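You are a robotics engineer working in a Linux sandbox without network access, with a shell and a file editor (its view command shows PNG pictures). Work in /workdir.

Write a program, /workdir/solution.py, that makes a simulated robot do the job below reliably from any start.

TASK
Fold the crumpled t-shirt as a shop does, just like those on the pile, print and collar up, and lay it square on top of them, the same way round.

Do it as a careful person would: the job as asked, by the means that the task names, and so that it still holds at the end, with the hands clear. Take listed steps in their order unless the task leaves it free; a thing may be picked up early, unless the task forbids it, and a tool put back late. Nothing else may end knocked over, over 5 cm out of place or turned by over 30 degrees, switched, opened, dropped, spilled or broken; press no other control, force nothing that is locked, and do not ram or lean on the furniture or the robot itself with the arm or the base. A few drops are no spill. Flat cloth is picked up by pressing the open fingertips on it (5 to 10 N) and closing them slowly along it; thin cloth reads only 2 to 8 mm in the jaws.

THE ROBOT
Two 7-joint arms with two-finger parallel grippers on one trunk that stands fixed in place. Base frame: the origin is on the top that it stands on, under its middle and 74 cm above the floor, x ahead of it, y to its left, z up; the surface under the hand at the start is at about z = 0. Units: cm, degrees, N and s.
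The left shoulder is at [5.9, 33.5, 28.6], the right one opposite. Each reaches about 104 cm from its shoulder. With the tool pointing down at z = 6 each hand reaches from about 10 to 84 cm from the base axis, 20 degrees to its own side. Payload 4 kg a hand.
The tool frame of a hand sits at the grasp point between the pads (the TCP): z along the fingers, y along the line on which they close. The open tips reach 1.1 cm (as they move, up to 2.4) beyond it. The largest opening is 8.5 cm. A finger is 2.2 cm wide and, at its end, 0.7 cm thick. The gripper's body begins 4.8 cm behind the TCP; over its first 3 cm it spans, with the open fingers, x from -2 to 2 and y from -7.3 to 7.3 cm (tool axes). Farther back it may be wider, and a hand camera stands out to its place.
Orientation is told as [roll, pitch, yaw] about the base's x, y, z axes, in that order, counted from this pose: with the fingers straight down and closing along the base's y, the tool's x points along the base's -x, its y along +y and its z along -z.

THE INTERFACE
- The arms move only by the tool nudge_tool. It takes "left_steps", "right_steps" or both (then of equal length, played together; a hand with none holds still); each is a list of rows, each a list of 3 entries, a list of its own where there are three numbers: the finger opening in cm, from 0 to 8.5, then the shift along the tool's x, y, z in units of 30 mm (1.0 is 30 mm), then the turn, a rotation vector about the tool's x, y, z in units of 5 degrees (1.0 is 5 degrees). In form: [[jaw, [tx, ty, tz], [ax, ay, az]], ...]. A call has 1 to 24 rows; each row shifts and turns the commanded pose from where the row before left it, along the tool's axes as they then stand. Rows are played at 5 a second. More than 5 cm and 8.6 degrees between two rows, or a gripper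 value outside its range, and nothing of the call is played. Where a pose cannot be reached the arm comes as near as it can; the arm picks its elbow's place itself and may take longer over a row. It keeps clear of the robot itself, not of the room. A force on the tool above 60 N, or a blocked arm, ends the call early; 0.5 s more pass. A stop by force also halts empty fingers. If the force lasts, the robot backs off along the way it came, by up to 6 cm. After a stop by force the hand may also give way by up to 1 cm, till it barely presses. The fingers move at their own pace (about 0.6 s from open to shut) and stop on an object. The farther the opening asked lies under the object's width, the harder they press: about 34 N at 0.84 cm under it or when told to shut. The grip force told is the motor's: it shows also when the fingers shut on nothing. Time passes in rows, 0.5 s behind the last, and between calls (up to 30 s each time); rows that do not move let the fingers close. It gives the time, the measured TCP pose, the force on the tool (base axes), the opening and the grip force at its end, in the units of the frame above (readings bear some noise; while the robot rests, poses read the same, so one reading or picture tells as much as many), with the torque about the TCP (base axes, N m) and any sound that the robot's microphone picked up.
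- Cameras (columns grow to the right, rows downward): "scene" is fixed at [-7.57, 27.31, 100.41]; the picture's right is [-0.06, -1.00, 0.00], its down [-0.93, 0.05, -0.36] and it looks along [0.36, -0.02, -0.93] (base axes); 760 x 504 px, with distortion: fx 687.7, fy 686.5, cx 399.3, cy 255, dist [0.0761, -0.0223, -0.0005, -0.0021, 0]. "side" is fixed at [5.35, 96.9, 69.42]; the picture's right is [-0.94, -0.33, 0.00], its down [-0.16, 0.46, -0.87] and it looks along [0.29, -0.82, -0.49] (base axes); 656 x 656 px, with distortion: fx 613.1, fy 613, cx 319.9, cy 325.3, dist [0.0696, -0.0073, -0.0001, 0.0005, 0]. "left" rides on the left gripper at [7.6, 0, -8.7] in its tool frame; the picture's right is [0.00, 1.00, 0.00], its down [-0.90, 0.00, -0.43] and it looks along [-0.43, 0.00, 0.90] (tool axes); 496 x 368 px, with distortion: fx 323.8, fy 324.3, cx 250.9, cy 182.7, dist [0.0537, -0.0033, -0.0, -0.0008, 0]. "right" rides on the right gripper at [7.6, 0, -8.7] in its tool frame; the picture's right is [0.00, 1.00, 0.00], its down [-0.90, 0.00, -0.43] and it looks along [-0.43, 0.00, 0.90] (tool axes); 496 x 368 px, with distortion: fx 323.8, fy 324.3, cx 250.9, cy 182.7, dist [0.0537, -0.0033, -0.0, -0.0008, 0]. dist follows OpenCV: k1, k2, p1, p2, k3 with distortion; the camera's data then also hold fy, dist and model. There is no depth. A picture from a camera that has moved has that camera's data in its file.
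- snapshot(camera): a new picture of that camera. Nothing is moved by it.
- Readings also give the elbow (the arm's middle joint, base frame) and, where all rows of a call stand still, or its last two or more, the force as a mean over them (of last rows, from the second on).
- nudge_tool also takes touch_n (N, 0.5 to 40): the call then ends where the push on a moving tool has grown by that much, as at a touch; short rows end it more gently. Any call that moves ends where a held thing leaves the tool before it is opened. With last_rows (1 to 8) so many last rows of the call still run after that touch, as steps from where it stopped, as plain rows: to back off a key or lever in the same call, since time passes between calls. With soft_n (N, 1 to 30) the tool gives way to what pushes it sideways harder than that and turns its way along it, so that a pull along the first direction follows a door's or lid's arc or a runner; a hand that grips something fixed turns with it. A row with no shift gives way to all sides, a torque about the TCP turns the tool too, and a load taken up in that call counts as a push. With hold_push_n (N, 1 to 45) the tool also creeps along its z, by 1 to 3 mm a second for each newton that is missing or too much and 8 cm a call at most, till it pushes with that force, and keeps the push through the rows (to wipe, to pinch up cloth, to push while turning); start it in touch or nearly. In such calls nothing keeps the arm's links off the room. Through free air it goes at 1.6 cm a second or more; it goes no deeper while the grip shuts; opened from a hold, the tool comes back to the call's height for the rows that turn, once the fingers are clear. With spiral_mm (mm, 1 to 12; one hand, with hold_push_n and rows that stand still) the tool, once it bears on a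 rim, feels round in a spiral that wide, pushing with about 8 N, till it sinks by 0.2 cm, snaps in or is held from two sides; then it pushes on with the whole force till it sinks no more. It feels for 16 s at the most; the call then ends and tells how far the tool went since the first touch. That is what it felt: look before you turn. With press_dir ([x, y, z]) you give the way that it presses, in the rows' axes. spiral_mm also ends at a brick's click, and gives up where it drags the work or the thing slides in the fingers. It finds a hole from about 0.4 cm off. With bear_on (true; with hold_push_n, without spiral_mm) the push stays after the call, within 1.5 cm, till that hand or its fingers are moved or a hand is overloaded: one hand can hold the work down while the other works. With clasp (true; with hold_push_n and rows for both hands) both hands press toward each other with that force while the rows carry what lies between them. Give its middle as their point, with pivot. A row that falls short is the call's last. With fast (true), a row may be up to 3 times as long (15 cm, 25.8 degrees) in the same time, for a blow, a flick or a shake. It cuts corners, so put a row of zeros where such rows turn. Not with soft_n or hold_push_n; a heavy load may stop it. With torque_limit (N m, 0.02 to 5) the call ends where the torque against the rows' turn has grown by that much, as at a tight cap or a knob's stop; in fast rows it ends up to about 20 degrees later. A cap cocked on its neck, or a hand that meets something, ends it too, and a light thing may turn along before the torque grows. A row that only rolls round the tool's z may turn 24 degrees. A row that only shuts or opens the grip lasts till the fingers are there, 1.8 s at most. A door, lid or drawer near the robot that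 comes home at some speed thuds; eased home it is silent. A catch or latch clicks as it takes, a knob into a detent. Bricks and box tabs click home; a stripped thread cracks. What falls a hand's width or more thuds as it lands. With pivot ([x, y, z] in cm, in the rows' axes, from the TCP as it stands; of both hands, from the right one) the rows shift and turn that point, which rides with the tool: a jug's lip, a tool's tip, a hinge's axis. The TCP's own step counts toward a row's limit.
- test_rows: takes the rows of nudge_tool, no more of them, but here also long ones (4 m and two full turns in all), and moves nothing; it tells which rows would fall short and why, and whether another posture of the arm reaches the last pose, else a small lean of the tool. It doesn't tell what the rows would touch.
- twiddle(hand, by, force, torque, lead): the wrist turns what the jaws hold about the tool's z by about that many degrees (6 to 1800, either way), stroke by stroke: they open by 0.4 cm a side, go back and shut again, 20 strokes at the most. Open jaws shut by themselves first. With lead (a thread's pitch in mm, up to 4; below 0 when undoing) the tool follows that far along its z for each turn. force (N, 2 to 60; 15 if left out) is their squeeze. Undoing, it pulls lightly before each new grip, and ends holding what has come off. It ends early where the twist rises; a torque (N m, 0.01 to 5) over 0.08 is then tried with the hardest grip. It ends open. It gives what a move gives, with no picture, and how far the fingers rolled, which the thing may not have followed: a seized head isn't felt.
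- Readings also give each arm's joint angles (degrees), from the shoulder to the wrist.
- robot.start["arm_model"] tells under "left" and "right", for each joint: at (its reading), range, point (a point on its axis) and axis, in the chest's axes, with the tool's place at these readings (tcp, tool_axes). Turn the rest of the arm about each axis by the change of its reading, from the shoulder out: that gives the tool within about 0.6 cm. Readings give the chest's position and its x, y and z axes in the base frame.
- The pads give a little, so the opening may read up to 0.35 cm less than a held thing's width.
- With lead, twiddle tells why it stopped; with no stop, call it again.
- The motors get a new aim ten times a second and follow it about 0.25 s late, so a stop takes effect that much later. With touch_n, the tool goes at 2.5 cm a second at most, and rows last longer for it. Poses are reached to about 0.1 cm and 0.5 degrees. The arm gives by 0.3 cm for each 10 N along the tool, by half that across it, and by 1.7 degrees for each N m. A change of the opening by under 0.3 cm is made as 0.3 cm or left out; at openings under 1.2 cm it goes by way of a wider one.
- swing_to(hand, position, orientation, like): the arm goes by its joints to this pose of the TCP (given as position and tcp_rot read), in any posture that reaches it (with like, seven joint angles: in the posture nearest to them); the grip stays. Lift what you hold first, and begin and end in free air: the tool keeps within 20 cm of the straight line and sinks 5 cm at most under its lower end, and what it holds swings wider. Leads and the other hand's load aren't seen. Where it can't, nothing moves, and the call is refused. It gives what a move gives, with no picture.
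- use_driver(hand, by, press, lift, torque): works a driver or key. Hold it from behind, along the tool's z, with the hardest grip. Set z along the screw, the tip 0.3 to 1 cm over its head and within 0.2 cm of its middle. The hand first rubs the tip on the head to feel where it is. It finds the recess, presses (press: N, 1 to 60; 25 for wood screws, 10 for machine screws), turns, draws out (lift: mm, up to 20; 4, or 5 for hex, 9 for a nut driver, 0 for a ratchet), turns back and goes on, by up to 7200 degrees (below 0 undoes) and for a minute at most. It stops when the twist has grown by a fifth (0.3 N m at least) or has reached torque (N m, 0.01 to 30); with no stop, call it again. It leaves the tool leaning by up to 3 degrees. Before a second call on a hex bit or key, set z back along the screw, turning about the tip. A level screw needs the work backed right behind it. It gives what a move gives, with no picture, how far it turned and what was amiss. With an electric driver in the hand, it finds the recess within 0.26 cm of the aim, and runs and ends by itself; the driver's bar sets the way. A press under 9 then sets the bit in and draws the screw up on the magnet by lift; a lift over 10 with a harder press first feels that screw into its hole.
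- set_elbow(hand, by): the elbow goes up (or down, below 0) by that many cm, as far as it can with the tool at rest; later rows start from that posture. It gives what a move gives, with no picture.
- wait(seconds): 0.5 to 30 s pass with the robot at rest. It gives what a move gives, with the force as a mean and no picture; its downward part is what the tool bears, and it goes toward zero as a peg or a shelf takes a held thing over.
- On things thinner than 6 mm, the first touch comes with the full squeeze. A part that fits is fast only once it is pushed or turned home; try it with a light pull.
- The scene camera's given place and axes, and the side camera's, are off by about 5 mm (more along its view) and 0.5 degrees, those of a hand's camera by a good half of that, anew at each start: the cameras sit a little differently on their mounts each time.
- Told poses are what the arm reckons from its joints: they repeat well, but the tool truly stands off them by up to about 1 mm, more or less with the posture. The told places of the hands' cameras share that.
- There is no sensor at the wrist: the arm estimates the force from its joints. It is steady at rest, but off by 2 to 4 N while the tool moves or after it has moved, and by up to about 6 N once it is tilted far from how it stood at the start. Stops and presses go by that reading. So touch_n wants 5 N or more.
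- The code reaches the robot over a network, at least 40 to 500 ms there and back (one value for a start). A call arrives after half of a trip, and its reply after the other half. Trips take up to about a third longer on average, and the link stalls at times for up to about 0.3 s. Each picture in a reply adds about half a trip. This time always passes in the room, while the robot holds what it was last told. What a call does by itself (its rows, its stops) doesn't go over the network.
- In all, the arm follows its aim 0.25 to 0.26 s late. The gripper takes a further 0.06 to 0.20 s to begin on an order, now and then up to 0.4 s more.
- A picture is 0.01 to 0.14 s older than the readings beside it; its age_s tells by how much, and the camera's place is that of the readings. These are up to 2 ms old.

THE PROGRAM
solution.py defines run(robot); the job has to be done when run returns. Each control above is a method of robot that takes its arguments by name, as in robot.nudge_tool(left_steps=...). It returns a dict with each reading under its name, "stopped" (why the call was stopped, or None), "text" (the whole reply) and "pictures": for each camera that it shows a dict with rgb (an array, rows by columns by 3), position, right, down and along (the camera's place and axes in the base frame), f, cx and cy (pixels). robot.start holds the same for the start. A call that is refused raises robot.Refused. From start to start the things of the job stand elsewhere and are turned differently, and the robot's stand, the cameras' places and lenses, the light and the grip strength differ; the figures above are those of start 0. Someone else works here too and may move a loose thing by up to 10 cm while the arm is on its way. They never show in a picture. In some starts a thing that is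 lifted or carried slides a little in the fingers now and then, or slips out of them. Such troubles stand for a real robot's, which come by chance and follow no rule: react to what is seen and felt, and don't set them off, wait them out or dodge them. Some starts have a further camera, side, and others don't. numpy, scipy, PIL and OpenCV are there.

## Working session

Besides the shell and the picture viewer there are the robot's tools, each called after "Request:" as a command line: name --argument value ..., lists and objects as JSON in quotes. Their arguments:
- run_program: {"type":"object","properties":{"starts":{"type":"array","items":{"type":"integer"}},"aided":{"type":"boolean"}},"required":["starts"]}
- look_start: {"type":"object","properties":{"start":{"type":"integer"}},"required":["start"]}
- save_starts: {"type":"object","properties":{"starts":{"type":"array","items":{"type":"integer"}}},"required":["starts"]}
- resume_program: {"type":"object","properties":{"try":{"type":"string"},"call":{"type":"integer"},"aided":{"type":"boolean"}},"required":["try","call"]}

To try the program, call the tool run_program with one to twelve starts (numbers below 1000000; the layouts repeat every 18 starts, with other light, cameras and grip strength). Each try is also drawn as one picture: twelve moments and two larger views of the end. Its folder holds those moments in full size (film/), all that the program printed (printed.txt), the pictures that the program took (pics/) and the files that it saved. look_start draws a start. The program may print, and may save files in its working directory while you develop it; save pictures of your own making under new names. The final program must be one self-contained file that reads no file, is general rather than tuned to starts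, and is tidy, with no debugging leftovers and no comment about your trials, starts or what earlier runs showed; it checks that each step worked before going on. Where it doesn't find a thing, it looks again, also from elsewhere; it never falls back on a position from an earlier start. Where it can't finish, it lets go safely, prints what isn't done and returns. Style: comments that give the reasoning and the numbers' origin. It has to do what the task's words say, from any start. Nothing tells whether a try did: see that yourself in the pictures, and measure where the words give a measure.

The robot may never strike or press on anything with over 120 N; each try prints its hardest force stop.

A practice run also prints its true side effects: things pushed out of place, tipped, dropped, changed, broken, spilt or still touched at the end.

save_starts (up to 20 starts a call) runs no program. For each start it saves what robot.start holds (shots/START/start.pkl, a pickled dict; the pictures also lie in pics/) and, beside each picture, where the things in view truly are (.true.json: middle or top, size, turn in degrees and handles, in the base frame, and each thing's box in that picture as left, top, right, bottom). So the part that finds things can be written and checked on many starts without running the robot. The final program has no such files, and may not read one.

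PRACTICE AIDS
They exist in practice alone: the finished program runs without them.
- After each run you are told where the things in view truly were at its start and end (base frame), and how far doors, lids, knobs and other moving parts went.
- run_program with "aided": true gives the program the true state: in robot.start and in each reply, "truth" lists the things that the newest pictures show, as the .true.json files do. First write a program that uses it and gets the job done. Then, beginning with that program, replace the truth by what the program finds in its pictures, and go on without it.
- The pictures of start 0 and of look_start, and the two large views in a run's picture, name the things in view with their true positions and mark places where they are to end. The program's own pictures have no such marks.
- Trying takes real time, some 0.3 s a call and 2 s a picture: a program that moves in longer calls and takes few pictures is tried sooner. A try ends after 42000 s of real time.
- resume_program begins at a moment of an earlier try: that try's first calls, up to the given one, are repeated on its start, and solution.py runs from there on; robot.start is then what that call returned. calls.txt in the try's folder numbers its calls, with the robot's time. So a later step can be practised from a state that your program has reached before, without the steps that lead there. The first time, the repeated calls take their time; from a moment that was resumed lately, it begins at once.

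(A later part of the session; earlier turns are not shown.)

```bash
cd /workdir && cat dig.sh sheet.py dry.py endview.py raw.py show.py; ls runs; ./dig.sh 016 17 12 5 1 13 3 7 2 2>/dev/null | cut -c1-260 | head -220
```

```text
#!/bin/bash
r=$1; shift
for s in "$@"; do echo == $s $(grep -o 'real=[0-9]*' runs/${r}_start$s/log.txt | tail -1); grep -v '^   \|^SEE end\|^held True\|^  File\|^Traceb\|^$' runs/${r}_start$s/log.txt | sed 's/np.float64//g; s/\[[01]\.[0-9]*, \[\[.*//; s/\(FOLD?.*skew [0-9.]*\).*/\1/; s/strain/st/; s/slack/sl/; s/.left./L/; s/.right./R/' | cut -c1-150 | awk '/^SEE/{printf "\n"} {printf "%s | ", $0} END{print ""}'; done
# sheet.py run starts... : top views of every sighting
from dv import *
import sys,re
run=sys.argv[1]; rows=[]
for s in sys.argv[2:]:
    d=f'runs/{run}_start{s}'; last=None; row=[]
    for line in open(d+'/log.txt'):
        m=re.match(r'\s+#(\d+) snapshot',line)
        if m: last=int(m.group(1))
        if line.startswith('SEE'):
            c=loadcam(f'{d}/cam{last:03d}.pkl'); T=[t for t in c['truth'] if 'neck' in t]
            if not T: continue
            t=T[0]; ch=Chart(t["centre"][:2],30,3.6,-90); im=ch.warp(c,.5,c['rgb'])[0][::-1].clip(0,255).astype(np.uint8).copy()
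            for k,p in zip('hHsSn',t['own_corners']+[t['neck']]):
                u,v=ch.pixel(p[:2]); cv2.putText(im,k,(int(u)-4,ch.n-int(v)+4),0,.45,(255,0,0),1)
            cv2.putText(im,f"{s}: {line.split()[1]} {t['lies_open']}",(3,14),0,.5,(255,255,0),1); row.append(im)
    rows.append(row)
n=max(map(len,rows)); tile([im for r in rows for im in r+[r[0]*0]*(n-len(r))],n,'view/a.png')
"""dry run of solution.py on a kinematic stand-in with an ideal shirt: dry.py starts..."""
import sys,os,pickle,time,numpy as np,cv2
sys.path.insert(0,'/workdir')
from fake import Fake
import dv
def dry(i,face_up=True,mirror=1):
    G={}; exec(open('/workdir/solution.py').read(),G)
    src,t=dv.room_of(i); P=G['PATTERN']; T2=G['turn2']; H=G['heading']; Fr=G['Frame']
    S=dict(poly=np.array(t['centre'][:2])+np.array([H(a)*(11+2*np.cos(np.radians(4*a))) for a in range(0,360,10)]),up=False,frame=None,whole=False,draw=[])
    def survey(arms):
        arms.room.__dict__.update({k:v for k,v in src.__dict__.items() if k not in('chart','pile','waiting','ease')})
        arms.room.pile=G['Pile'](src.pile.centre-2.25*H(src.pile.collar),src.pile.collar,6.2); return np.array(t['centre'][:2])
    G['survey']=survey; G['Room'].add=lambda s,c:None; G['Room'].fit=lambda s:None; G['note_pile']=lambda r,c:True
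    def init(s,room,cams,near,z=.5):
        s.chart=ch=G['Chart'](near,62,4); s.mask=ch.fill(S['poly']); s.known=s.mask|True; s.rgb=np.zeros((ch.n,ch.n,3),np.float32)
        s.blue=G['shrink'](s.mask,30)&S['up']; s.area=s.mask.sum()/16; s.points=ch.cells()[s.mask]; s.cut_off=[]; s.centre=s.points.mean(0)
        s.outline=ch.world(max(cv2.findContours(s.mask.astype(np.uint8),cv2.RETR_EXTERNAL,cv2.CHAIN_APPROX_NONE)[0],key=len)[:,0])
        s.print=(S['frame'].world(G['DISC']),S['frame'].collar,4.7) if S['up'] and S['whole'] else None
    G['Sighting'].__init__=init
    def show(title,carry):
        d=dv.Draw(src,title); d.poly(S['poly'],(0,160,0)); d.carry(carry); S['draw'].append(d); return d
    perform=G['Lay'].perform
    def lay(s,arms,*a,**k):
        d=show(f'{i} {type(s).__name__} {s.cost:.1f}',s.carry)
        r=perform(s,arms,*a,**k); A=T2(s.toward-90)
        if not s.two: S['poly']=s.end+np.array([(0,2),(8,-10),(9,-25),(0,-43),(-8,-25),(-6,-10)])@A.T
        elif s.splay:
            a,b=np.array([24.2,-10]),np.array([-15.8,-41.2]); part=np.array([a,(13.5,-2.8),(5.2,1),(0,0),(-5.2,1),(-13.5,-2.8),(-24.2,-10),(-19,-18),(-15.8,-16.6),b])
            ends=[t.tips[-1,:2] for t in s.carry.tracks]; u=G['unit'](ends[0]-ends[1]); e=G['unit'](a-b); n=np.array([-e[1],e[0]])
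            S['poly']=s.end+((part-(a+b)/2)@e)[:,None]*u-((part-(a+b)/2)@n)[:,None]*H(s.toward); S['up']=face_up
        else:
            S['frame']=s.frame(s.end,s.toward); S['local']=L=P.copy(); S['up']^=bool(s.flip); S['whole']=True
            if s.known: L[:,0]=s.side*np.minimum(s.side*L[:,0],9)
            S['poly']=S['frame'].world(L)
        d.poly(S['poly'],(0,0,0)); return r
    G['Lay'].perform=lay
    co=G['carry_out']
    def carry_out(arms,carry,*a,**k):
        show(f'{i} carry {carry.strain:.1f}',carry)
        r=co(arms,carry,*a,**k); L=S['local']; L[:,0]=np.clip(L[:,0],-9,9); S['poly']=S['frame'].world(L); return r
    G['carry_out']=carry_out
    r=Fake(i,G); r.st['stopped']=None; t0=time.time(); G['run'](r)
    print('==',i,'%.0f s'%(time.time()-t0)); os.system("grep -v '^   [ #]\\|^SEE\\|^FOLD\\|^held\\|^span\\|^agree\\|^VARI\\|^  File\\|^Traceb' log.txt | cut -c1-170")
    ims=[cv2.resize(d.im,(300,300),interpolation=cv2.INTER_AREA) for d in S['draw']]; pickle.dump(ims,open('draw.pkl','wb'))
    return G,S
if __name__=='__main__':
    os.chdir('/workdir')
    if sys.argv[1]=='view':
        rows=[pickle.load(open(f'/tmp/fk{i}/draw.pkl','rb'))[:7] for i in sys.argv[2:]]; n=max(map(len,rows))
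        dv.tile([im for r in rows for im in r+[r[0]*0]*(n-len(r))],n,'view/a.png'); sys.exit()
    for i in map(int,sys.argv[1:]):
        os.chdir('/workdir'); os.makedirs(f'/tmp/fk{i}',exist_ok=True); dv.room_of(i); os.chdir(f'/tmp/fk{i}'); dry(i); sys.stdout.flush()
# endview.py RUN START...: last picture from above with the pile's shirts' true boxes
from dv import *
import sys
ims=[]
for s in sys.argv[2:]:
    c=loadcam(sorted(glob.glob(f'runs/{sys.argv[1]}_start{s}/cam*.pkl'))[-1]); P=sorted([t for t in c['truth'] if 'folded' in t['name']],key=lambda t:-t['centre'][2]); t=[t for t in c['truth'] if 'neck' in t][0]
    ch=Chart(P[0]['centre'][:2],18,20,P[0]['yaw']); im=ch.warp(c,7.5,c['rgb'])[0]; im=(255*(im.clip(0,255)/255)**.75).astype(np.uint8).copy()
    for p,col in zip(P,((255,0,0),(255,160,0),(255,255,0))):
        cv2.polylines(im,[ch.pixel(p['centre'][:2]+np.array([(-1,-1),(1,-1),(1,1),(-1,1)])*(9.45,11.45)@turn2(p['yaw']).T).astype(np.int32)],True,col,1)
    print(s,'corners',((np.array(t['corners'])[:,:2]-P[0]['centre'][:2])@turn2(P[0]['yaw'])).round(1).tolist(),'top',t['top_z'])
    ims.append(im[::-1])
tile(ims,min(4,len(ims)),'view/a.png')
# raw.py RUN START [cols] [width] [idx]: all saved pictures of a run
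from dv import *
import sys
d=f'runs/{sys.argv[1]}_start{sys.argv[2]}'; a=sys.argv[3:]+[None]*3; W=int(a[1] or 400); ims=[]; fs=sorted(glob.glob(d+'/cam*.pkl'))
if a[2]: fs=[fs[int(i)] for i in a[2].split(',')]
for f in fs:
    c=loadcam(f); im=c['rgb']; t=[t for t in c['truth'] or [] if 'neck' in t]
    if c['name'] in('scene','side') and t:
        u,v=project(c,np.array(t[0]['centre'])).astype(int); u=np.clip(u,140,im.shape[1]-140); v=np.clip(v,104,im.shape[0]-104); im=im[v-104:v+104,u-140:u+140]
    im=cv2.resize(im,(W,int(W*im.shape[0]/im.shape[1])),interpolation=cv2.INTER_AREA if im.shape[1]>W else cv2.INTER_CUBIC); im=(255*(im.clip(0,255)/255)**.75).astype(np.uint8).copy()
    cv2.putText(im,f[-7:-4]+c['name'],(5,15),0,.5,(200,0,0),1); ims.append(im)
tile(ims,int(a[0] or 5),'view/a.png')
for line in open(d+'/log.txt'):
    if not line.startswith('   ') : print(line.strip()[:260])
    elif '!!' in line: print(line.strip()[:160])
# show.py RUN START [cols]: log digest + top views of each SEE + raw pictures taken in between
from dv import *
from t_t1 import sees
import sys,re
run,s=sys.argv[1:3]; d=f'runs/{run}_start{s}'; ims=[]; raw=[]; last=None; pend=[]
for line in open(d+'/log.txt'):
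    m=re.match(r'\s+#(\d+) snapshot',line)
    if m and glob.glob(f'{d}/cam{int(m[1]):03d}.pkl'): pend.append(f'{d}/cam{int(m[1]):03d}.pkl')
    if line.startswith('SEE'):
        c=loadcam(pend.pop()); t=[t for t in c['truth'] if 'neck' in t]; raw+=pend; pend=[]
        if not t: continue
        t=t[0]; ang=bearing(np.array(t['neck'][:2])-np.array(t['centre'][:2]))
        ch=Chart(t['centre'][:2],25,7,ang-90); im=ch.warp(c,t['centre'][2]+.3,c['rgb'])[0][::-1]; im=(255*(im.clip(0,255)/255)**.75).astype(np.uint8).copy()
        for l,p in zip('hHsSn',t['own_corners']+[t['neck']]):
            u,v=ch.pixel(p[:2]); cv2.putText(im,l,(int(u)-4,ch.n-int(v)+4),0,.45,(255,0,0),1)
        for g in range(0,ch.n,35): im[:6,g]=0; im[g,:6]=0
        cv2.putText(im,f"{line.split()[1]} open {t['lies_open']} top {t['top_z']}",(9,20),0,.5,(200,0,0),1); ims.append(im)
    if not line.startswith('   '): print(line.strip()[:230])
    elif '!!' in line: print(line.strip()[:160])
raw+=pend
if len(sys.argv)>3: raw=[raw[int(i)] for i in sys.argv[3].split(',') if i]
for f in raw:
    c=loadcam(f); im=cv2.resize(c['rgb'],(350,int(350*c['rgb'].shape[0]/c['rgb'].shape[1])),interpolation=cv2.INTER_AREA); im=(255*(im.clip(0,255)/255)**.75).astype(np.uint8).copy()
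    cv2.putText(im,f[-7:-4]+c['name'],(5,15),0,.5,(200,0,0),1); ims.append(im)
tile(ims,min(5,len(ims)),'view/a.png'); print(line[:80] if 0 else re.findall(r'real=\d+',open(d+'/log.txt').read())[-1])
002_start12
003_start12
004_start12
004_start3
004_start30
004_start6
005_start12
006_start12
007_start0
007_start1
007_start10
007_start11
007_start13
007_start14
007_start15
007_start16
007_start2
007_start4
007_start6
007_start8
008_start0
008_start12
008_start15
008_start17
008_start2
008_start3
008_start30
008_start4
008_start5
008_start6
008_start7
008_start9
009_start0
009_start12
009_start15
009_start17
009_start2
009_start23
009_start3
009_start4
009_start5
009_start6
009_start7
009_start9
010_start17
011_start17
012_start17
013_start17
014_start17
015_start17
016_start1
016_start12
016_start13
016_start17
016_start2
016_start3
016_start5
016_start7
017_start17
018_start17
019_start17
020_start17
021_start17
022_start17
== 17 real=3045
VARIANT 17 {'side': 'mid', 'fold': 8.5} | 
SEE 0 area 333 blue 0  | agreement 0.45 neck 0.31 {-1: (0.0), 1: (0.0)} | LAY tip cost 0.3 [48. 18.] 285 flip False [L] st 0.0 sl 1.5 | 
SEE 1 area 529 blue 0  | agreement 0.43 neck 1.00 {-1: (0.0), 1: (0.0)} | LAY pair cost 0.1 [51. 33.] 0 flip True [R, L] st 0.1 sl 2.0 | span 39.5 | 
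SEE 2 area 1009 blue 0  | agreement 0.53 neck 0.00 {-1: (1.0), 1: (1.0)} | LAY side cost 6.7 [39. 39.] 75 flip True [R, L] st 3.4 sl 0.8 | span 27.3 | 
SEE 3 area 1218 blue 34  | FOLD? folded [] flat [1] skew 2.2 | LAY fold cost 8.4 [45. 18.] 345 flip False [L, R] st 3.2 sl 0.4 | 
SEE 4 area 1032 blue 38  | FOLD? folded [1] flat [-1] skew 1.7 | TUCK [[-8.9, -4.2], [-8.9, -39.0]] [L, R] st 1.4 sl 1.3 | 
SEE 5 area 783 blue 35  | FOLD? folded [-1, 1] flat [] skew 1.6 | TOW cost 3.8 [R, L] st 4.3 sl 0.1 [[[8.0, -2.0], [-18.0, 9.0]], [[15.0, -4.0], [0.0, 0.0]]] | 
== 12 real=3792
VARIANT 12 {'side': 'shoulder', 'fold': 8.5} | 
SEE 0 area 340 blue 0  | agreement 0.44 neck 0.35 {-1: (0.0), 1: (0.0)} | LAY tip cost 0.1 [ 51. -27.] 315 flip False [R] st 0.1 sl 0.9 | 
SEE 1 area 649 blue 0  | agreement 0.45 neck 1.00 {-1: (0.0), 1: (0.0)} | LAY pair cost 0.1 [51. 27.] 0 flip True [R, L] st 0.0 sl 1.1 | span 39.1 | 
SEE 2 area 882 blue 24  | agreement 0.45 neck 0.69 {-1: (0.0), 1: (1.0)} | LAY side cost 3.0 [ 33. -18.] 270 flip False [R, L] st 2.1 sl 0.6 | span 33.3 | 
SEE 3 area 1167 blue 40  | FOLD? folded [] flat [] skew 0.8 | agreement 0.51 neck 1.00 {-1: (0.2), 1: (1.0)} | LAY side cost 2.8 [ 30. -18.] 255 flip False [R, L] st 1.0 sl 1.4 | span 26.4 | 
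SEE 4 area 1130 blue 40  | FOLD? folded [] flat [] skew 1.9 | agreement 0.42 neck 1.00 {-1: (0.9), 1: (0.0)} | LAY side cost 2.0 [51.  0.] 0 flip False [R, L] st 1.2 sl 0.8 | span 33.2 | 
SEE 5 area 1247 blue 42  | FOLD? folded [] flat [1] skew 1.2 | LAY fold cost 7.0 [ 30. -21.] 255 flip False [R, L] st 1.2 sl 1.0 | 
SEE 6 area 1028 blue 38  | FOLD? folded [1] flat [-1] skew 0.2 | TUCK [[-9.4, -3.7], [-9.4, -38.9]] [R, L] st 0.8 sl 0.8 | 
SEE 7 area 798 blue 41  | FOLD? folded [-1, 1] flat [] skew 0.8 | TOW cost 6.5 [L, R] st 7.6 sl 1.3 [[[4.0, 16.0], [27.0, 9.0]], [[2.0, 8.0], [0.0, -18.0]]] | 
== 5 real=3496
VARIANT 5 {'side': 'mid', 'fold': 8.5} | 
SEE 0 area 342 blue 0  | agreement 0.45 neck 0.38 {-1: (0.0), 1: (0.0)} | LAY tip cost 0.2 [48. 18.] 284 flip False [L] st 0.0 sl 1.4 | 
SEE 1 area 674 blue 0  | agreement 0.37 neck 1.00 {-1: (0.15), 1: (0.0)} | LAY pair cost 0.0 [51. 30.] -1 flip False [R, L] st 0.0 sl 2.6 | span 39.5 | 
SEE 2 area 1023 blue 0  | agreement 0.59 neck 0.00 {-1: (1.0), 1: (1.0)} | LAY side cost 3.6 [30. 24.] 105 flip True [L, R] st 1.4 sl 1.0 | span 26.0 | 
SEE 3 area 1107 blue 15  | agreement 0.44 neck 1.00 {-1: (0.55), 1: (0.8)} | LAY side cost 3.2 [ 33. -12.] 270 flip False [L, R] st 2.1 sl 1.0 | span 31.5 | 
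SEE 4 area 1283 blue 44  | FOLD? folded [] flat [-1] skew 0.4 | LAY fold cost 8.8 [36. 15.] 90 flip False [L, R] st 1.0 sl 0.9 | 
SEE 5 area 1025 blue 44  | FOLD? folded [-1] flat [1] skew 0.1 | TUCK [[9.0, -4.2], [9.0, -39.6]] [R, L] st 0.7 sl 2.1 | 
SEE 6 area 772 blue 43  | FOLD? folded [-1, 1] flat [] skew 0.8 | TOW cost 6.5 [L, R] st 7.0 sl 0.5 [[[0.0, 16.0], [-18.0, 18.0]], [[-0.0, -8.0], [27.0, 0.0]]] | 
== 1 real=3892
VARIANT 1 {'side': 'tip', 'fold': 8.5} | 
SEE 0 area 345 blue 0  | agreement 0.44 neck 0.35 {-1: (0.0), 1: (0.0)} | LAY tip cost 0.1 [ 57. -12.] 344 flip False [L] st 0.0 sl 1.5 | 
SEE 1 area 623 blue 0  | agreement 0.39 neck 0.92 {-1: (0.05), 1: (0.0)} | LAY pair cost 0.9 [45.  0.] 44 flip True [R, L] st 0.2 sl 1.1 | span 39.0 | 
SEE 2 area 882 blue 22  | agreement 0.47 neck 0.58 {-1: (0.0), 1: (1.0)} | LAY side cost 5.7 [48.  3.] 44 flip True [R, L] st 0.7 sl 1.0 | span 28.9 | 
SEE 3 area 1028 blue 0  | agreement 0.51 neck 1.00 {-1: (0.3), 1: (0.1)} | LAY apex cost 5.7 [48.  3.] 44 flip True [L, R] st 3.0 sl 0.5 | span 39.0 | 
SEE 4 area 941 blue 0  | agreement 0.47 neck 0.00 {-1: (1.0), 1: (0.45)} | LAY side cost 6.5 [51.  0.] 44 flip True [L, R] st 1.0 sl 1.0 | span 28.5 | 
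SEE 5 area 1040 blue 0  | agreement 0.42 neck 0.00 {-1: (0.45), 1: (1.0)} | LAY side cost 23.5 [21.  0.] 134 flip True [L, R] st 3.3 sl 0.8 | span 29.3 | 
SEE 6 area 1143 blue 24  | agreement 0.43 neck 0.00 {-1: (1.0), 1: (0.7)} | LAY side cost 7.2 [51.  0.] 44 flip True [L, R] st 3.3 sl 0.1 | span 28.4 | 
SEE 7 area 1124 blue 0  | agreement 0.43 neck 0.00 {-1: (1.0), 1: (0.3)} | LAY side cost 4.9 [51.  0.] 44 flip True [L, R] st 1.0 sl 0.9 | span 32.5 | 
SEE 8 area 1301 blue 40  | FOLD? folded [] flat [-1] skew 2.3 | LAY fold cost 8.7 [57. -9.] 44 flip False [R, L] st 4.4 sl 0.9 | 
SEE 9 area 1066 blue 44  | FOLD? folded [-1] flat [1] skew 2.1 | TUCK [[8.5, -2.9], [8.5, -36.7]] [R, L] st 0.3 sl 2.6 | <run_path>.Trouble: the shirt would not lie flat | 
== 13 real=2877
VARIANT 13 {'side': 'tip', 'fold': 8.5} | 
SEE 0 area 342 blue 0  | agreement 0.45 neck 0.35 {-1: (0.0), 1: (0.05)} | LAY tip cost 0.2 [ 54. -15.] 345 flip False [L] st 0.1 sl 1.0 | 
SEE 1 area 584 blue 0  | agreement 0.35 neck 0.58 {-1: (0.0), 1: (0.1)} | LAY pair cost 2.5 [42.  0.] 60 flip False [R, L] st 0.5 sl 1.4 | span 40.5 | 
SEE 2 area 974 blue 35  | agreement 0.52 neck 0.77 {-1: (0.0), 1: (1.0)} | LAY side cost 13.5 [45.  6.] 45 flip False [R, L] st 7.5 sl 0.6 | span 32.6 | 
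SEE 3 area 1165 blue 18  | agreement 0.49 neck 0.00 {-1: (0.95), 1: (1.0)} | LAY side cost 9.9 [48.  0.] 44 flip True [L, R] st 0.2 sl 0.9 | span 29.9 | 
SEE 4 area 1334 blue 0  | agreement 0.72 neck 1.00 {-1: (1.0), 1: (0.5)} | LAY side cost 10.5 [48.  0.] 44 flip True [L, R] st 1.7 sl 0.9 | span 29.5 | 
SEE 5 area 1305 blue 40  | FOLD? folded [] flat [-1] skew 2.3 | LAY fold cost 8.1 [24. -3.] 134 flip False [L, R] st 1.3 sl 0.8 | <run_path>.Trouble: an arm did not get along its way: stopped in row 18 Lhand): the arm was blocked (upper arm on something outsid
== 3 real=3753
VARIANT 3 {'side': 'shoulder', 'fold': 8.5} | 
SEE 0 area 354 blue 0  | agreement 0.44 neck 0.38 {-1: (0.0), 1: (0.05)} | LAY tip cost 0.0 [48. 18.] 285 flip False [L] st 0.0 sl 2.6 | 
SEE 1 area 621 blue 0  | agreement 0.44 neck 1.00 {-1: (0.15), 1: (0.0)} | LAY pair cost 0.4 [51. 24.] 0 flip True [R, L] st 0.2 sl 1.2 | span 41.8 | 
SEE 2 area 911 blue 20  | agreement 0.50 neck 1.00 {-1: (0.0), 1: (1.0)} | LAY side cost 2.8 [18. 33.] 165 flip False [R, L] st 1.4 sl 0.7 | span 32.9 | 
SEE 3 area 946 blue 31  | FOLD? folded [] flat [] skew 5.4 | agreement 0.37 neck 1.00 {-1: (0.3), 1: (0.0)} | LAY apex cost 1.3 [24. 21.] 105 flip True [L, R] st 1.1 sl 0.7 | span 32.3 | 
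SEE 4 area 906 blue 0  | agreement 0.39 neck 0.69 {-1: (0.85), 1: (0.5)} | LAY side cost 2.5 [ 30. -18.] 255 flip True [R, L] st 0.9 sl 1.4 | span 28.8 | 
SEE 5 area 1034 blue 12  | agreement 0.45 neck 0.00 {-1: (1.0), 1: (1.0)} | LAY side cost 2.1 [30. 18.] 105 flip True [L, R] st 0.6 sl 1.5 | span 25.9 | 
SEE 6 area 1169 blue 0  | agreement 0.45 neck 1.00 {-1: (1.0), 1: (0.95)} | LAY side cost 2.2 [51.  9.] 15 flip True [R, L] st 1.5 sl 0.7 | span 34.1 | held False | 
SEE 7 area 301 blue 0  | agreement 0.44 neck 0.00 {-1: (0.0), 1: (0.55)} | LAY tip cost 0.0 [51. 30.] 30 flip False [L] st 0.0 sl 1.4 | 
SEE 8 area 550 blue 0  | agreement 0.43 neck 0.96 {-1: (0.0), 1: (0.05)} | LAY pair cost 0.2 [48. 24.] 345 flip True [L, R] st 0.1 sl 1.3 | span 38.5 | 
SEE 9 area 950 blue 0  | agreement 0.48 neck 0.00 {-1: (0.95), 1: (1.0)} | LAY side cost 2.4 [51.  9.] 15 flip True [R, L] st 1.1 sl 0.8 | span 31.5 | <run_path>.Trouble: the shirt would not lie flat | 
== 7 real=2957
VARIANT 7 {'side': 'tip', 'fold': 8.5} | 
SEE 0 area 336 blue 0  | agreement 0.45 neck 0.31 {-1: (0.0), 1: (0.05)} | LAY tip cost 0.4 [48. 18.] 285 flip False [L] st 0.2 sl 1.8 | 
SEE 1 area 594 blue 0  | agreement 0.42 neck 1.00 {-1: (0.0), 1: (0.0)} | LAY pair cost 0.0 [51. 30.] 0 flip True [R, L] st 0.0 sl 1.5 | span 40.5 | 
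SEE 2 area 459 blue 0  | agreement 0.36 neck 0.58 {-1: (0.0), 1: (0.0)} | LAY tip cost 0.1 [48. 18.] 285 flip False [L] st 0.0 sl 2.5 | 
SEE 3 area 510 blue 0  | agreement 0.41 neck 0.54 {-1: (1.0), 1: (0.0)} | LAY pair cost 0.0 [51. 30.] 0 flip False [R, L] st 0.0 sl 2.6 | span 41.8 | 
SEE 4 area 941 blue 35  | FOLD? folded [] flat [] skew 6.3 | agreement 0.41 neck 1.00 {-1: (0.0), 1: (1.0)} | LAY side cost 11.8 [15. 45.] 180 flip False [R, L] st 6.2 sl 0.5 | span 30.0 | <run_path>.Trouble: an arm did not get along its way: out of reach | 
== 2 real=4242
VARIANT 2 {'side': 'mid', 'fold': 8.5} | 
SEE 0 area 346 blue 0  | agreement 0.45 neck 0.35 {-1: (0.0), 1: (0.05)} | LAY tip cost 0.1 [ 42. -18.] 270 flip False [L] st 0.0 sl 1.3 | 
SEE 1 area 555 blue 0  | agreement 0.43 neck 0.85 {-1: (0.0), 1: (0.05)} | LAY pair cost 0.0 [ 51. -21.] 0 flip True [R, L] st 0.0 sl 2.3 | span 38.1 | 
SEE 2 area 473 blue 0  | agreement 0.40 neck 0.77 {-1: (0.0), 1: (0.0)} | LAY apex cost 0.9 [ 48. -15.] 345 flip True [L, R] st 0.5 sl 0.8 | span 26.1 | 
SEE 3 area 1036 blue 20  | agreement 0.46 neck 0.19 {-1: (1.0), 1: (0.8)} | LAY side cost 3.6 [27. 21.] 105 flip True [L, R] st 0.5 sl 1.1 | span 23.1 | 
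SEE 4 area 878 blue 0  | agreement 0.40 neck 0.00 {-1: (0.8), 1: (0.3)} | LAY side cost 2.8 [ 27. -21.] 255 flip True [R, L] st 0.7 sl 1.1 | span 20.5 | 
SEE 5 area 812 blue 31  | FOLD? folded [] flat [] skew 1.0 | agreement 0.22 neck 0.69 {-1: (0.0), 1: (0.55)} | LAY apex cost 1.1 [ 48. -15.] 345 flip False [L, R] st 0.7 sl 0.6 | span 32.5 | 
SEE 6 area 1124 blue 27  | agreement 0.44 neck 0.00 {-1: (0.65), 1: (1.0)} | LAY side cost 2.8 [33.  9.] 90 flip True [R, L] st 1.7 sl 0.4 | span 27.8 | 
SEE 7 area 1111 blue 0  | agreement 0.50 neck 0.65 {-1: (0.0), 1: (1.0)} | LAY side cost 2.6 [33. 12.] 90 flip True [R, L] st 1.2 sl 0.5 | span 33.5 | 
SEE 8 area 1341 blue 38  | FOLD? folded [] flat [-1, 1] skew 1.1 | agreement 0.75 neck 1.00 {-1: (1.0), 1: (1.0)} | LAY side cost 2.1 [ 27. -21.] 255 flip False [R, L] st 1.0 sl 1.0 | span 32.6 | 
SEE 9 area 1390 blue 40  | FOLD? folded [] flat [-1, 1] skew 0.7 | agreement 0.77 neck 1.00 {-1: (1.0), 1: (1.0)} | LAY tip cost 0.8 [27.  0.] 120 flip False [R] st 0.0 sl 2.4 | <run_path>.Trouble: the shirt would not lie flat | 
```

```bash
cd /workdir && python3 sheet.py 016 17 12 5 1 13 3 7 2
```

```text
(no output)
```

View /workdir/view/a.png

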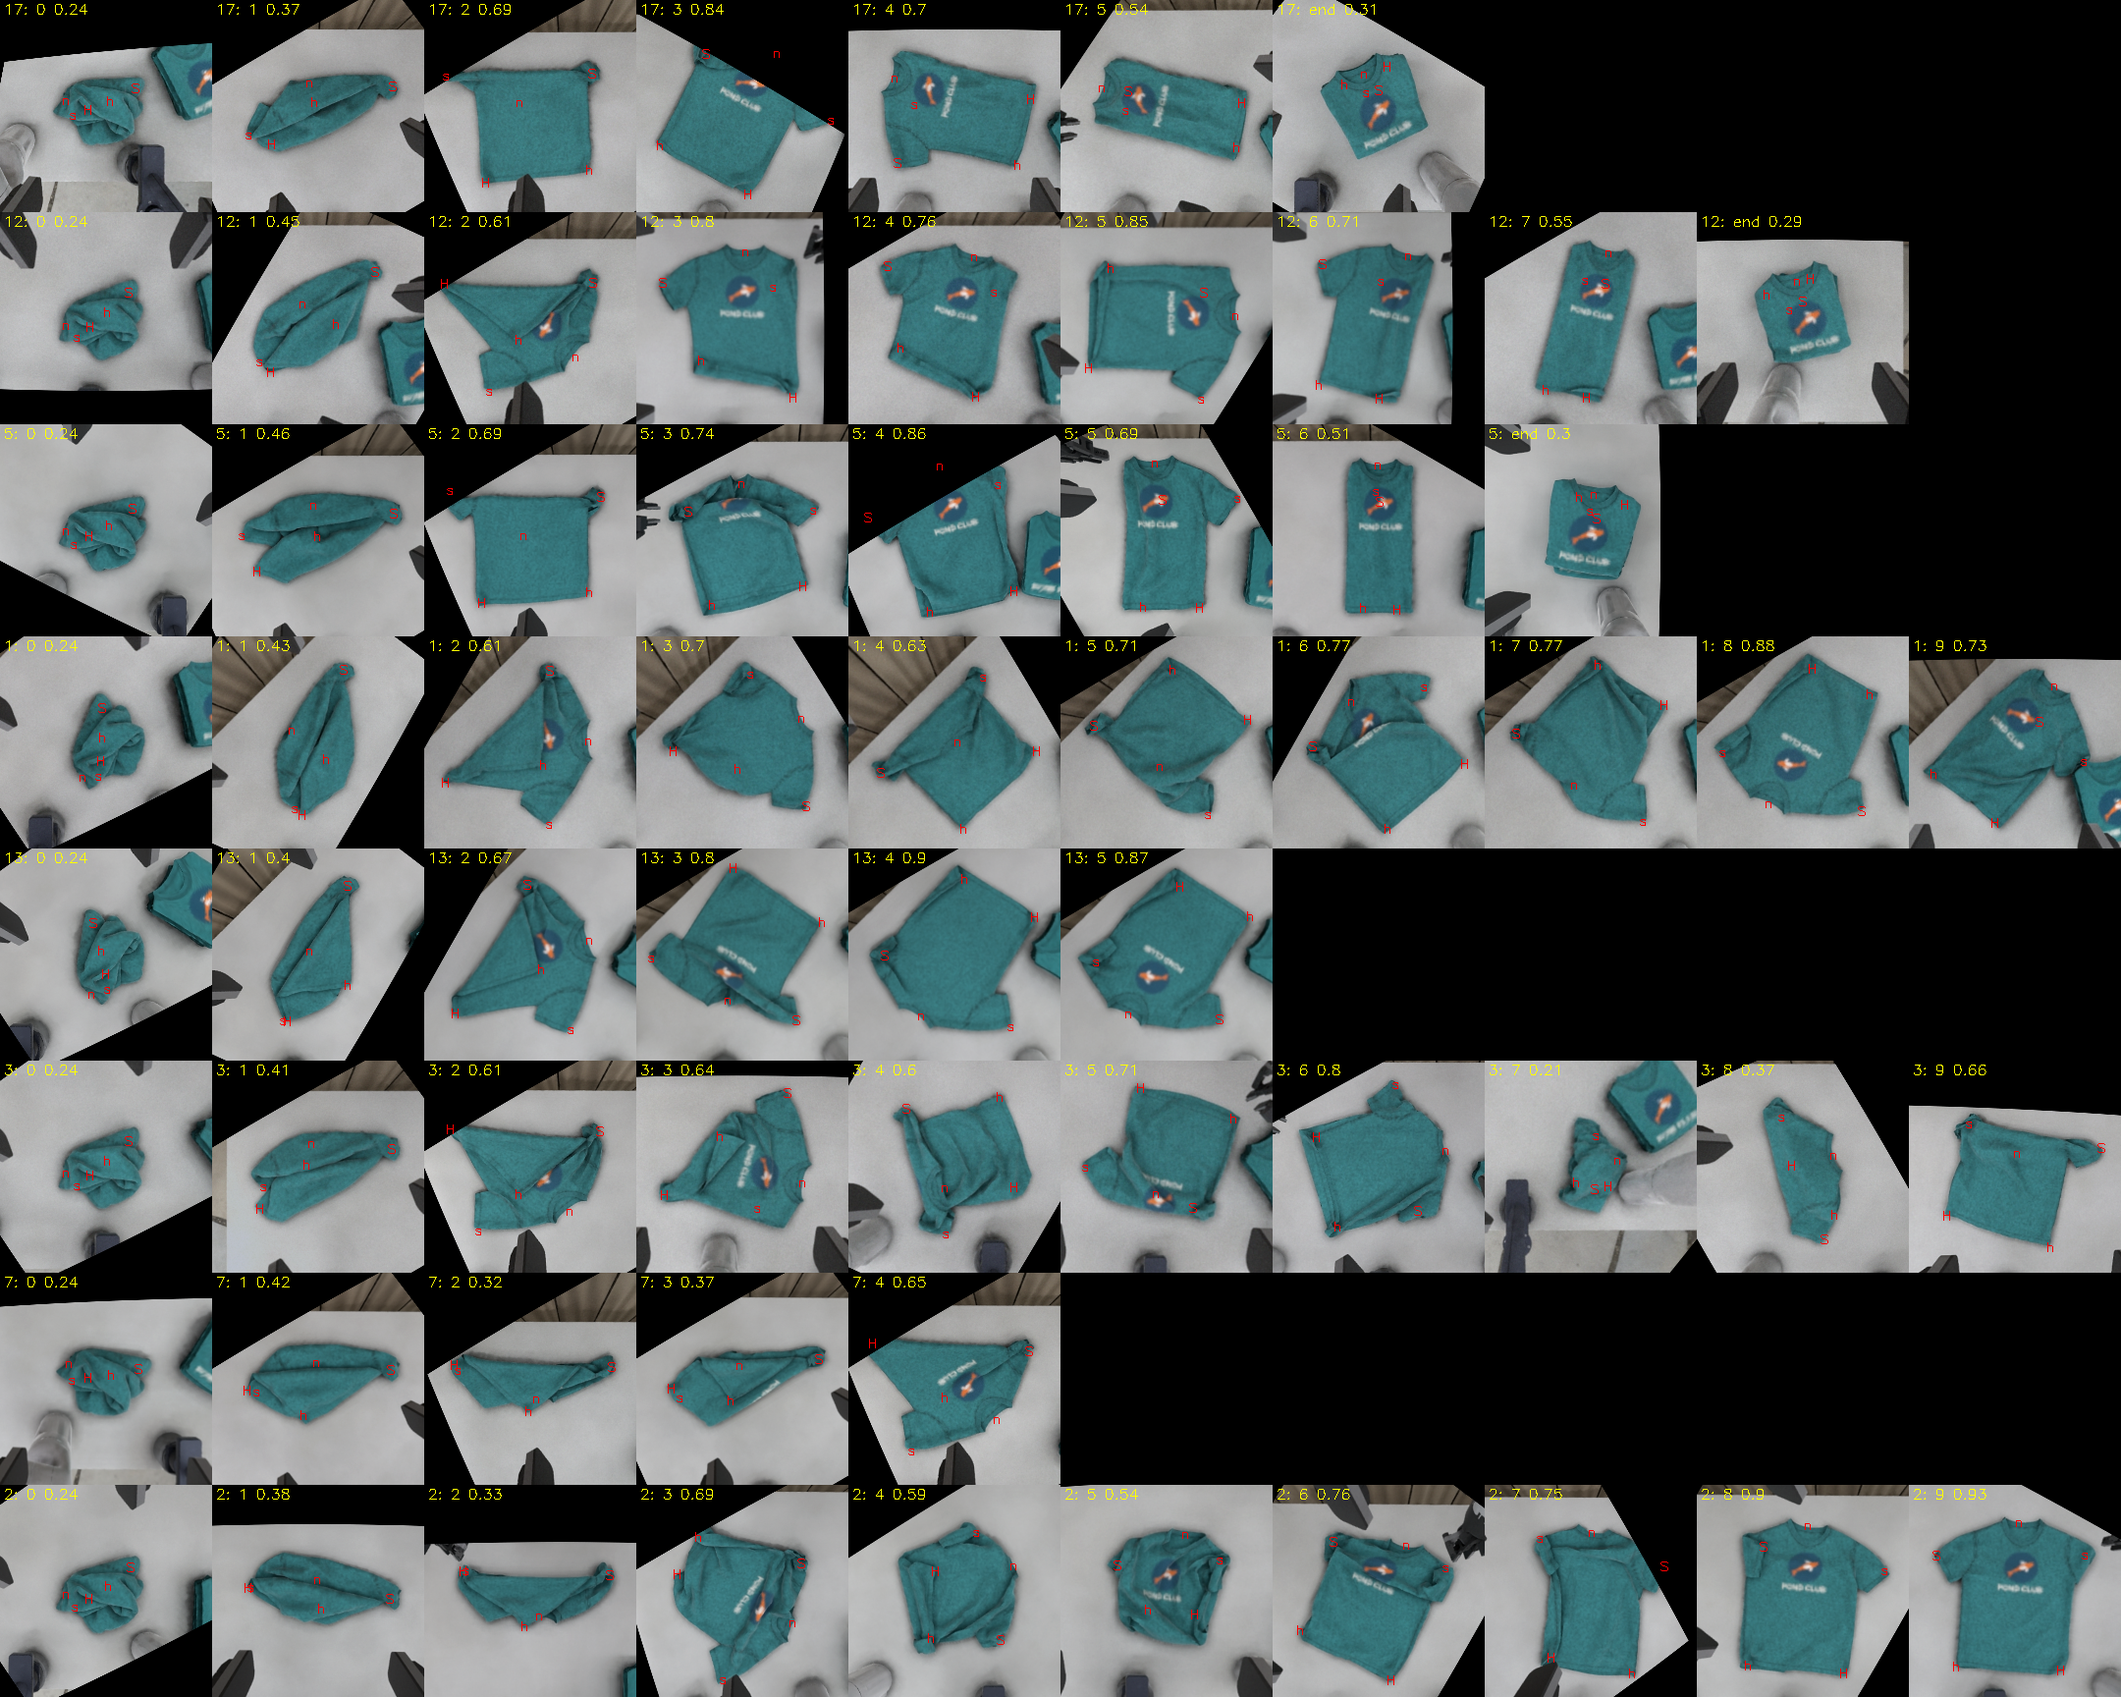

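```bash
cd /workdir && tail -42 runs/016_start13/log.txt | cut -c1-260 | head -30; cat dv.py | head -70; cat fake.py
```

```text
        truth [[51.6, -32.4, 0.2], [56.8, -14.4, 1.7], [35.8, 9.0, 0.9], [20.0, -23.5, 0.1]] [21.5, -0.5, 0.2] 0.82 2.5
   #80 nudge_tool {'left_steps': 23, 'right_steps': 23} t=248.5 real=2814 
        left [58.93, -14.9, 37.25] [-25.0, -0.5, 44.5] F [-0.6, 1.4, -1.0] gap 0.32 32.7 q [36, 41, -15, 41, 10, 74, 90]
        right [35.27, -38.84, 37.89] [0.1, -0.6, -151.2] F [1.4, 0.8, 0.8] gap 0.32 35.2 q [7, -2, 17, 96, 1, 87, 39]
        truth [[30.8, -40.5, 31.1], [34.0, -41.8, 14.2], [59.2, -23.5, 5.0], [55.7, -17.5, 20.5]] [62.0, -13.3, 27.5] 0.2 36.8
   #81 nudge_tool {'left_steps': 1, 'right_steps': 1} t=249.3 real=2824 
        left [59.49, -14.22, 37.8] [-25.4, -0.6, 44.1] F [-1.5, 0.9, -0.6] gap 0.32 32.9 q [35, 41, -15, 40, 10, 74, 91]
        right [34.73, -39.52, 37.94] [0.0, 0.1, -151.0] F [0.9, 2.0, 0.1] gap 0.32 35.4 q [6, -3, 18, 96, 1, 87, 41]
        truth [[30.3, -40.4, 31.0], [34.7, -42.2, 14.1], [58.4, -22.8, 5.6], [55.9, -18.1, 21.2]] [62.5, -12.8, 28.0] 0.16 36.8
   #82 nudge_tool {'left_steps': 18, 'right_steps': 18} t=253.8 real=2877 stopped in row 18 (left hand): the arm was blocked (upper arm on something outside); the commanded pose is now the measured one
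      !! the left upper arm leant on something, up to 54 N
      !! hardest press of base, trunk or arm so far: 47 N
      !! stops so far: 1
      !! stopped in row 18 (left hand): the arm was blocked (upper arm on something outside); the commanded pose is now the measured one
        left [37.11, 8.92, 4.61] [-7.3, 5.0, 42.8] F [-0.3, 2.9, 0.4] gap 0.32 32.2 q [18, 35, -19, 122, 13, 19, 91]
        right [11.86, -15.11, 4.43] [16.0, -8.8, -152.2] F [-1.5, 2.2, 0.1] gap 0.32 34.9 q [64, 33, -18, 137, 23, 32, -74]
        truth [[10.4, -20.2, 0.2], [24.6, -32.5, 1.1], [53.3, -17.5, 1.4], [39.7, -3.4, 0.5]] [44.1, 5.9, 0.2] 0.7 3.6
Traceback (most recent call last):
  File "solution.py", line 1629, in run
    try: _run(_Spy(robot))
         ~~~~^^^^^^^^^^^^^
  File "solution.py", line 1591, in run
    _job(robot)
    ~~~~^^^^^^^
  File "solution.py", line 1572, in run
    Job(Arms(robot, Room())).run()
    ~~~~~~~~~~~~~~~~~~~~~~~~~~~~^^
  File "solution.py", line 1478, in run
    expected = self.fold(fit) if shirt.print else None
               ~~~~~~~~~^^^^^
import glob,pickle
for _f in sorted(glob.glob('/workdir/dev/[a-h]_*.py')): exec(open(_f).read())
def loadcam(f):
    c=pickle.load(open(f,'rb')); h,w=c['rgb'].shape[:2]
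    c['hidden']=np.unpackbits(c['hidden'])[:h*w].reshape(h,w)>0; c['rgb']=c['rgb'].astype(np.float32); return c
def startcams(i):
    d=pickle.load(open(f'/workdir/shots/{i}/start.pkl','rb')); J={h:d[h+'_joint angles'] for h in HANDS}
    return {c:dict(p,rgb=balanced(p['rgb']),hidden=hidden_by_robot(p,c,J)) for c,p in d['pictures'].items()}
def tile(ims,cols,f):
    h=max(i.shape[0] for i in ims); w=max(i.shape[1] for i in ims)
    ims=[np.pad(np.clip(i,0,255).astype(np.uint8),((0,h-i.shape[0]),(0,w-i.shape[1]),(0,0))) for i in ims]
    ims+= [ims[0]*0]*(-len(ims)%cols)
    cv2.imwrite(f,np.vstack([np.hstack(ims[i:i+cols]) for i in range(0,len(ims),cols)])[:,:,::-1])
import json,time
def truth_of(s):
    T={}
    for f in sorted(glob.glob(f'/workdir/shots/{s}/pics/*.true.json')):
        for t in json.load(open(f))['things']: T[tuple(t['centre'])]=t
    return list(T.values())
def room_of(s):
    import os
    f=f'/tmp/room{s}.pkl'
    room=Room()
    if os.path.exists(f): room.__dict__.update(pickle.load(open(f,'rb')))
    else:
        for c in list(startcams(s).values())+[loadcam(f) for f in sorted(glob.glob(f'/workdir/runs/007_start{s}/cam*.pkl'))]: room.add(c); room.fit()
        pickle.dump({k:v for k,v in room.__dict__.items() if k not in('chart','waiting')},open(f,'wb'))
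    T=truth_of(s); P=[t for t in T if 'folded' in t['name']]
    t=max(P,key=lambda t:t['centre'][2]) if P else dict(centre=[.9,52.1],yaw=74)
    room.pile=Pile(np.array(t['centre'][:2])-2.25*heading(t['yaw']+90),t['yaw']+90,6.2)
    return room,[t for t in T if 'neck' in t][0]
class Draw:
    def __init__(s,room,title=''):
        s.im=np.full((450,450,3),255,np.uint8); s.poly(room.corners,(150,150,150)); s.poly(room.pile.box(0),(0,150,150))
        s.line([room.pile.centre,room.pile.centre+11*heading(room.pile.collar)],(0,150,150))
        for p in((6,33),(6,-33),(0,0)): cv2.circle(s.im,tuple(s.px(p)),12,(0,0,0),1)
        n,o=room.sides[room.back]; t=np.array([-n[1],n[0]]); s.line([n*(o+2)-t*90,n*(o+2)+t*90],(150,80,0))
        cv2.putText(s.im,title,(3,14),0,.45,(0,0,0),1)
    def px(s,p): p=np.asarray(p,float); return np.stack([225-p[...,1]*2.5,270-p[...,0]*2.5],-1).astype(np.int32)
    def poly(s,p,c): cv2.polylines(s.im,[s.px(np.asarray(p)[:,:2])],True,c,1)
    def line(s,p,c): cv2.polylines(s.im,[s.px(np.asarray(p)[:,:2])],False,c,1)
    def carry(s,c):
        for t in c.tracks:
            col=(255,0,0) if t.hand=='left' else (0,0,255); s.line(t.tips,col); cv2.circle(s.im,tuple(s.px(t.tips[0,:2])),3,col,-1)
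"""kinematic stand-in for quick offline checks of the planning code"""
import pickle,json,numpy as np,glob,sys,os
class Fake:
    class Refused(Exception): pass
    def __init__(s,i,G):
        s.G=G; s.start=pickle.load(open(f'/workdir/shots/{i}/start.pkl','rb')); s.st=dict(s.start)
        T={}
        for f in sorted(glob.glob(f'/workdir/shots/{i}/pics/*.true.json')):
            for t in json.load(open(f))['things']: T[tuple(t['centre'])]=t
        s.start['truth']=list(T.values()); s.st['text']=''
    def _set(s,h,p,R,q):
        s.st=dict(s.st); s.st[h+'_position']=np.round(p,2).tolist(); s.st[h+'_tcp_rot']=s.G['told_angles'](R).round(1).tolist(); s.st[h+'_joint angles']=list(q)
    def swing_to(s,hand,position,orientation,like):
        s._set(hand,position,s.G['tool'](orientation[2],orientation[1],orientation[0]),like); return s.st
    def nudge_tool(s,**kw):
        G=s.G
        for h in('left','right'):
            if h+'_steps' in kw:
                r=s.st[h+'_tcp_rot']; p=np.array(s.st[h+'_position']); R=G['tool'](r[2],r[1],r[0])
                for j,t,a in kw[h+'_steps']:
                    p=p+R@np.array(t)*3; R=R@G['Rotation'].from_rotvec(np.array(a)*5,degrees=True).as_matrix()
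                s._set(h,p,R,G['inverse'](h,p,R)); s.st[h+'_finger_gap']=max(j,.4)
        return s.st
    def wait(s,seconds): return s.st
    def snapshot(s,camera):
        cam=dict(s.start['pictures'][camera]); cam['rgb']=cam['rgb']*0+1
        if camera in('left','right'):
            r=s.st[camera+'_tcp_rot']; R=s.G['tool'](r[2],r[1],r[0]); cam.update(position=s.st[camera+'_position']+R@s.G['LENS'],right=R[:,1],down=R@(-.902,0,-.431),along=R@(-.431,0,.902))
        return {'pictures':{camera:cam}}
if __name__=='__main__':
    os.makedirs('/tmp/fk',exist_ok=True); os.chdir('/tmp/fk')
    for i in map(int,sys.argv[1:]):
        G={}; exec(open('/workdir/solution.py').read(),G); G['run'](Fake(i,G)); print('==',i); os.system("grep -v '^        ' log.txt | cut -c1-150")
```

```bash
cd /workdir && ls runs/016_start13 | head -40; head -c 1500 runs/016_start13/calls.txt; echo; tail -c 1200 runs/016_start13/calls.txt; tail -25 runs/016_start7/log.txt | cut -c1-300
```

```text
calls.txt
cam002.pkl
cam015.pkl
cam029.pkl
cam046.pkl
cam061.pkl
cam075.pkl
film
film.png
log.txt
pics
printed.txt
solution.py
1 7.8 s swing_to
2 7.9 s snapshot
3 14.3 s swing_to
4 22.1 s swing_to
5 23.8 s nudge_tool
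6 31.4 s nudge_tool
7 33.7 s nudge_tool
8 37.7 s nudge_tool
9 38.6 s nudge_tool
10 42.9 s nudge_tool
11 44.2 s nudge_tool
12 45.4 s nudge_tool
13 48.7 s swing_to
14 50.3 s nudge_tool
15 50.4 s snapshot
16 55.2 s swing_to
17 58.5 s swing_to
18 60.3 s nudge_tool
19 67.5 s nudge_tool
20 69.6 s nudge_tool
21 73.8 s nudge_tool
22 76.1 s nudge_tool
23 79.3 s nudge_tool
24 80.3 s nudge_tool
25 81.5 s nudge_tool
26 87.2 s swing_to
27 90.5 s swing_to
28 91.9 s nudge_tool
29 92.1 s snapshot
30 96.7 s swing_to
31 100.0 s swing_to
32 103.5 s swing_to
33 104.7 s nudge_tool
34 107.1 s nudge_tool
35 112.6 s nudge_tool
36 113.6 s nudge_tool
37 116.0 s nudge_tool
38 120.2 s nudge_tool
39 121.8 s nudge_tool
40 123.1 s nudge_tool
41 126.4 s swing_to
42 130.1 s swing_to
43 132.6 s swing_to
44 135.9 s swing_to
45 137.3 s nudge_tool
46 137.4 s snapshot
47 142.7 s swing_to
48 144.8 s swing_to
49 148.6 s swing_to
50 149.8 s nudge_tool
51 153.2 s nudge_tool
52 158.6 s nudge_tool
53 160.8 s nudge_tool
54 165.8 s nudge_tool
55 167.5 s nudge_tool
56 168.9 s nudge_tool
57 171.4 s swing_to
58 173.8 s swing_to
59 176.7 s swing_to
60 178.2 s nudge_tool
61 178.3 s snapshot
62 183.4 s swing_to
63 187.2 s swing_to
64 188.4 s nudge_tool
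65 191.7 s nudge_tool
66 196.4 s nudge_tool
67 198.1 s nudge_tool
68 202.5 s nudge_tool
69 203.7 s nudge_tool
70 205.1 s nudge_tool
71 207.7 s swing_to
72 210.0 s swing_to
73 213.0 s swing_
ol
26 87.2 s swing_to
27 90.5 s swing_to
28 91.9 s nudge_tool
29 92.1 s snapshot
30 96.7 s swing_to
31 100.0 s swing_to
32 103.5 s swing_to
33 104.7 s nudge_tool
34 107.1 s nudge_tool
35 112.6 s nudge_tool
36 113.6 s nudge_tool
37 116.0 s nudge_tool
38 120.2 s nudge_tool
39 121.8 s nudge_tool
40 123.1 s nudge_tool
41 126.4 s swing_to
42 130.1 s swing_to
43 132.6 s swing_to
44 135.9 s swing_to
45 137.3 s nudge_tool
46 137.4 s snapshot
47 142.7 s swing_to
48 144.8 s swing_to
49 148.6 s swing_to
50 149.8 s nudge_tool
51 153.2 s nudge_tool
52 158.6 s nudge_tool
53 160.8 s nudge_tool
54 165.8 s nudge_tool
55 167.5 s nudge_tool
56 168.9 s nudge_tool
57 171.4 s swing_to
58 173.8 s swing_to
59 176.7 s swing_to
60 178.2 s nudge_tool
61 178.3 s snapshot
62 183.4 s swing_to
63 187.2 s swing_to
64 188.4 s nudge_tool
65 191.7 s nudge_tool
66 196.4 s nudge_tool
67 198.1 s nudge_tool
68 202.5 s nudge_tool
69 203.7 s nudge_tool
70 205.1 s nudge_tool
71 207.7 s swing_to
72 210.0 s swing_to
73 213.0 s swing_to
74 214.3 s nudge_tool
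75 214.4 s snapshot
76 230.8 s swing_to
77 238.2 s swing_to
78 239.9 s nudge_tool
79 243.1 s nudge_tool
80 248.5 s nudge_tool
81 249.3 s nudge_tool
82 253.8 s nudge_tool
        truth [[34.9, 65.6, 0.2], [14.6, 61.1, 0.3], [15.7, 30.0, 1.7], [57.0, 42.4, 1.0]] [37.4, 27.0, 0.2] 0.86 4.1
Traceback (most recent call last):
  File "solution.py", line 1629, in run
    try: _run(_Spy(robot))
         ~~~~^^^^^^^^^^^^^
  File "solution.py", line 1591, in run
    _job(robot)
    ~~~~^^^^^^^
  File "solution.py", line 1572, in run
    Job(Arms(robot, Room())).run()
    ~~~~~~~~~~~~~~~~~~~~~~~~~~~~^^
  File "solution.py", line 1482, in run
    expected = self.spread(fit)
  File "solution.py", line 1510, in spread
    return self.perform(min(lays, key=lambda lay: lay.cost), 'side')
           ~~~~~~~~~~~~^^^^^^^^^^^^^^^^^^^^^^^^^^^^^^^^^^^^^^^^^^^^^
  File "solution.py", line 1487, in perform
    held = lay.perform(self.arms)
  File "solution.py", line 1237, in perform
    arms.must_play(carry.paths(first, end), stride=3.2 if self.known and not end else 4.4)
    ~~~~~~~~~~~~~~^^^^^^^^^^^^^^^^^^^^^^^^^^^^^^^^^^^^^^^^^^^^^^^^^^^^^^^^^^^^^^^^^^^^^^^^
  File "solution.py", line 651, in must_play
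    raise Trouble('an arm did not get along its way: %s' % (self.state['stopped'] or 'out of reach'))
<run_path>.Trouble: an arm did not get along its way: out of reach
```

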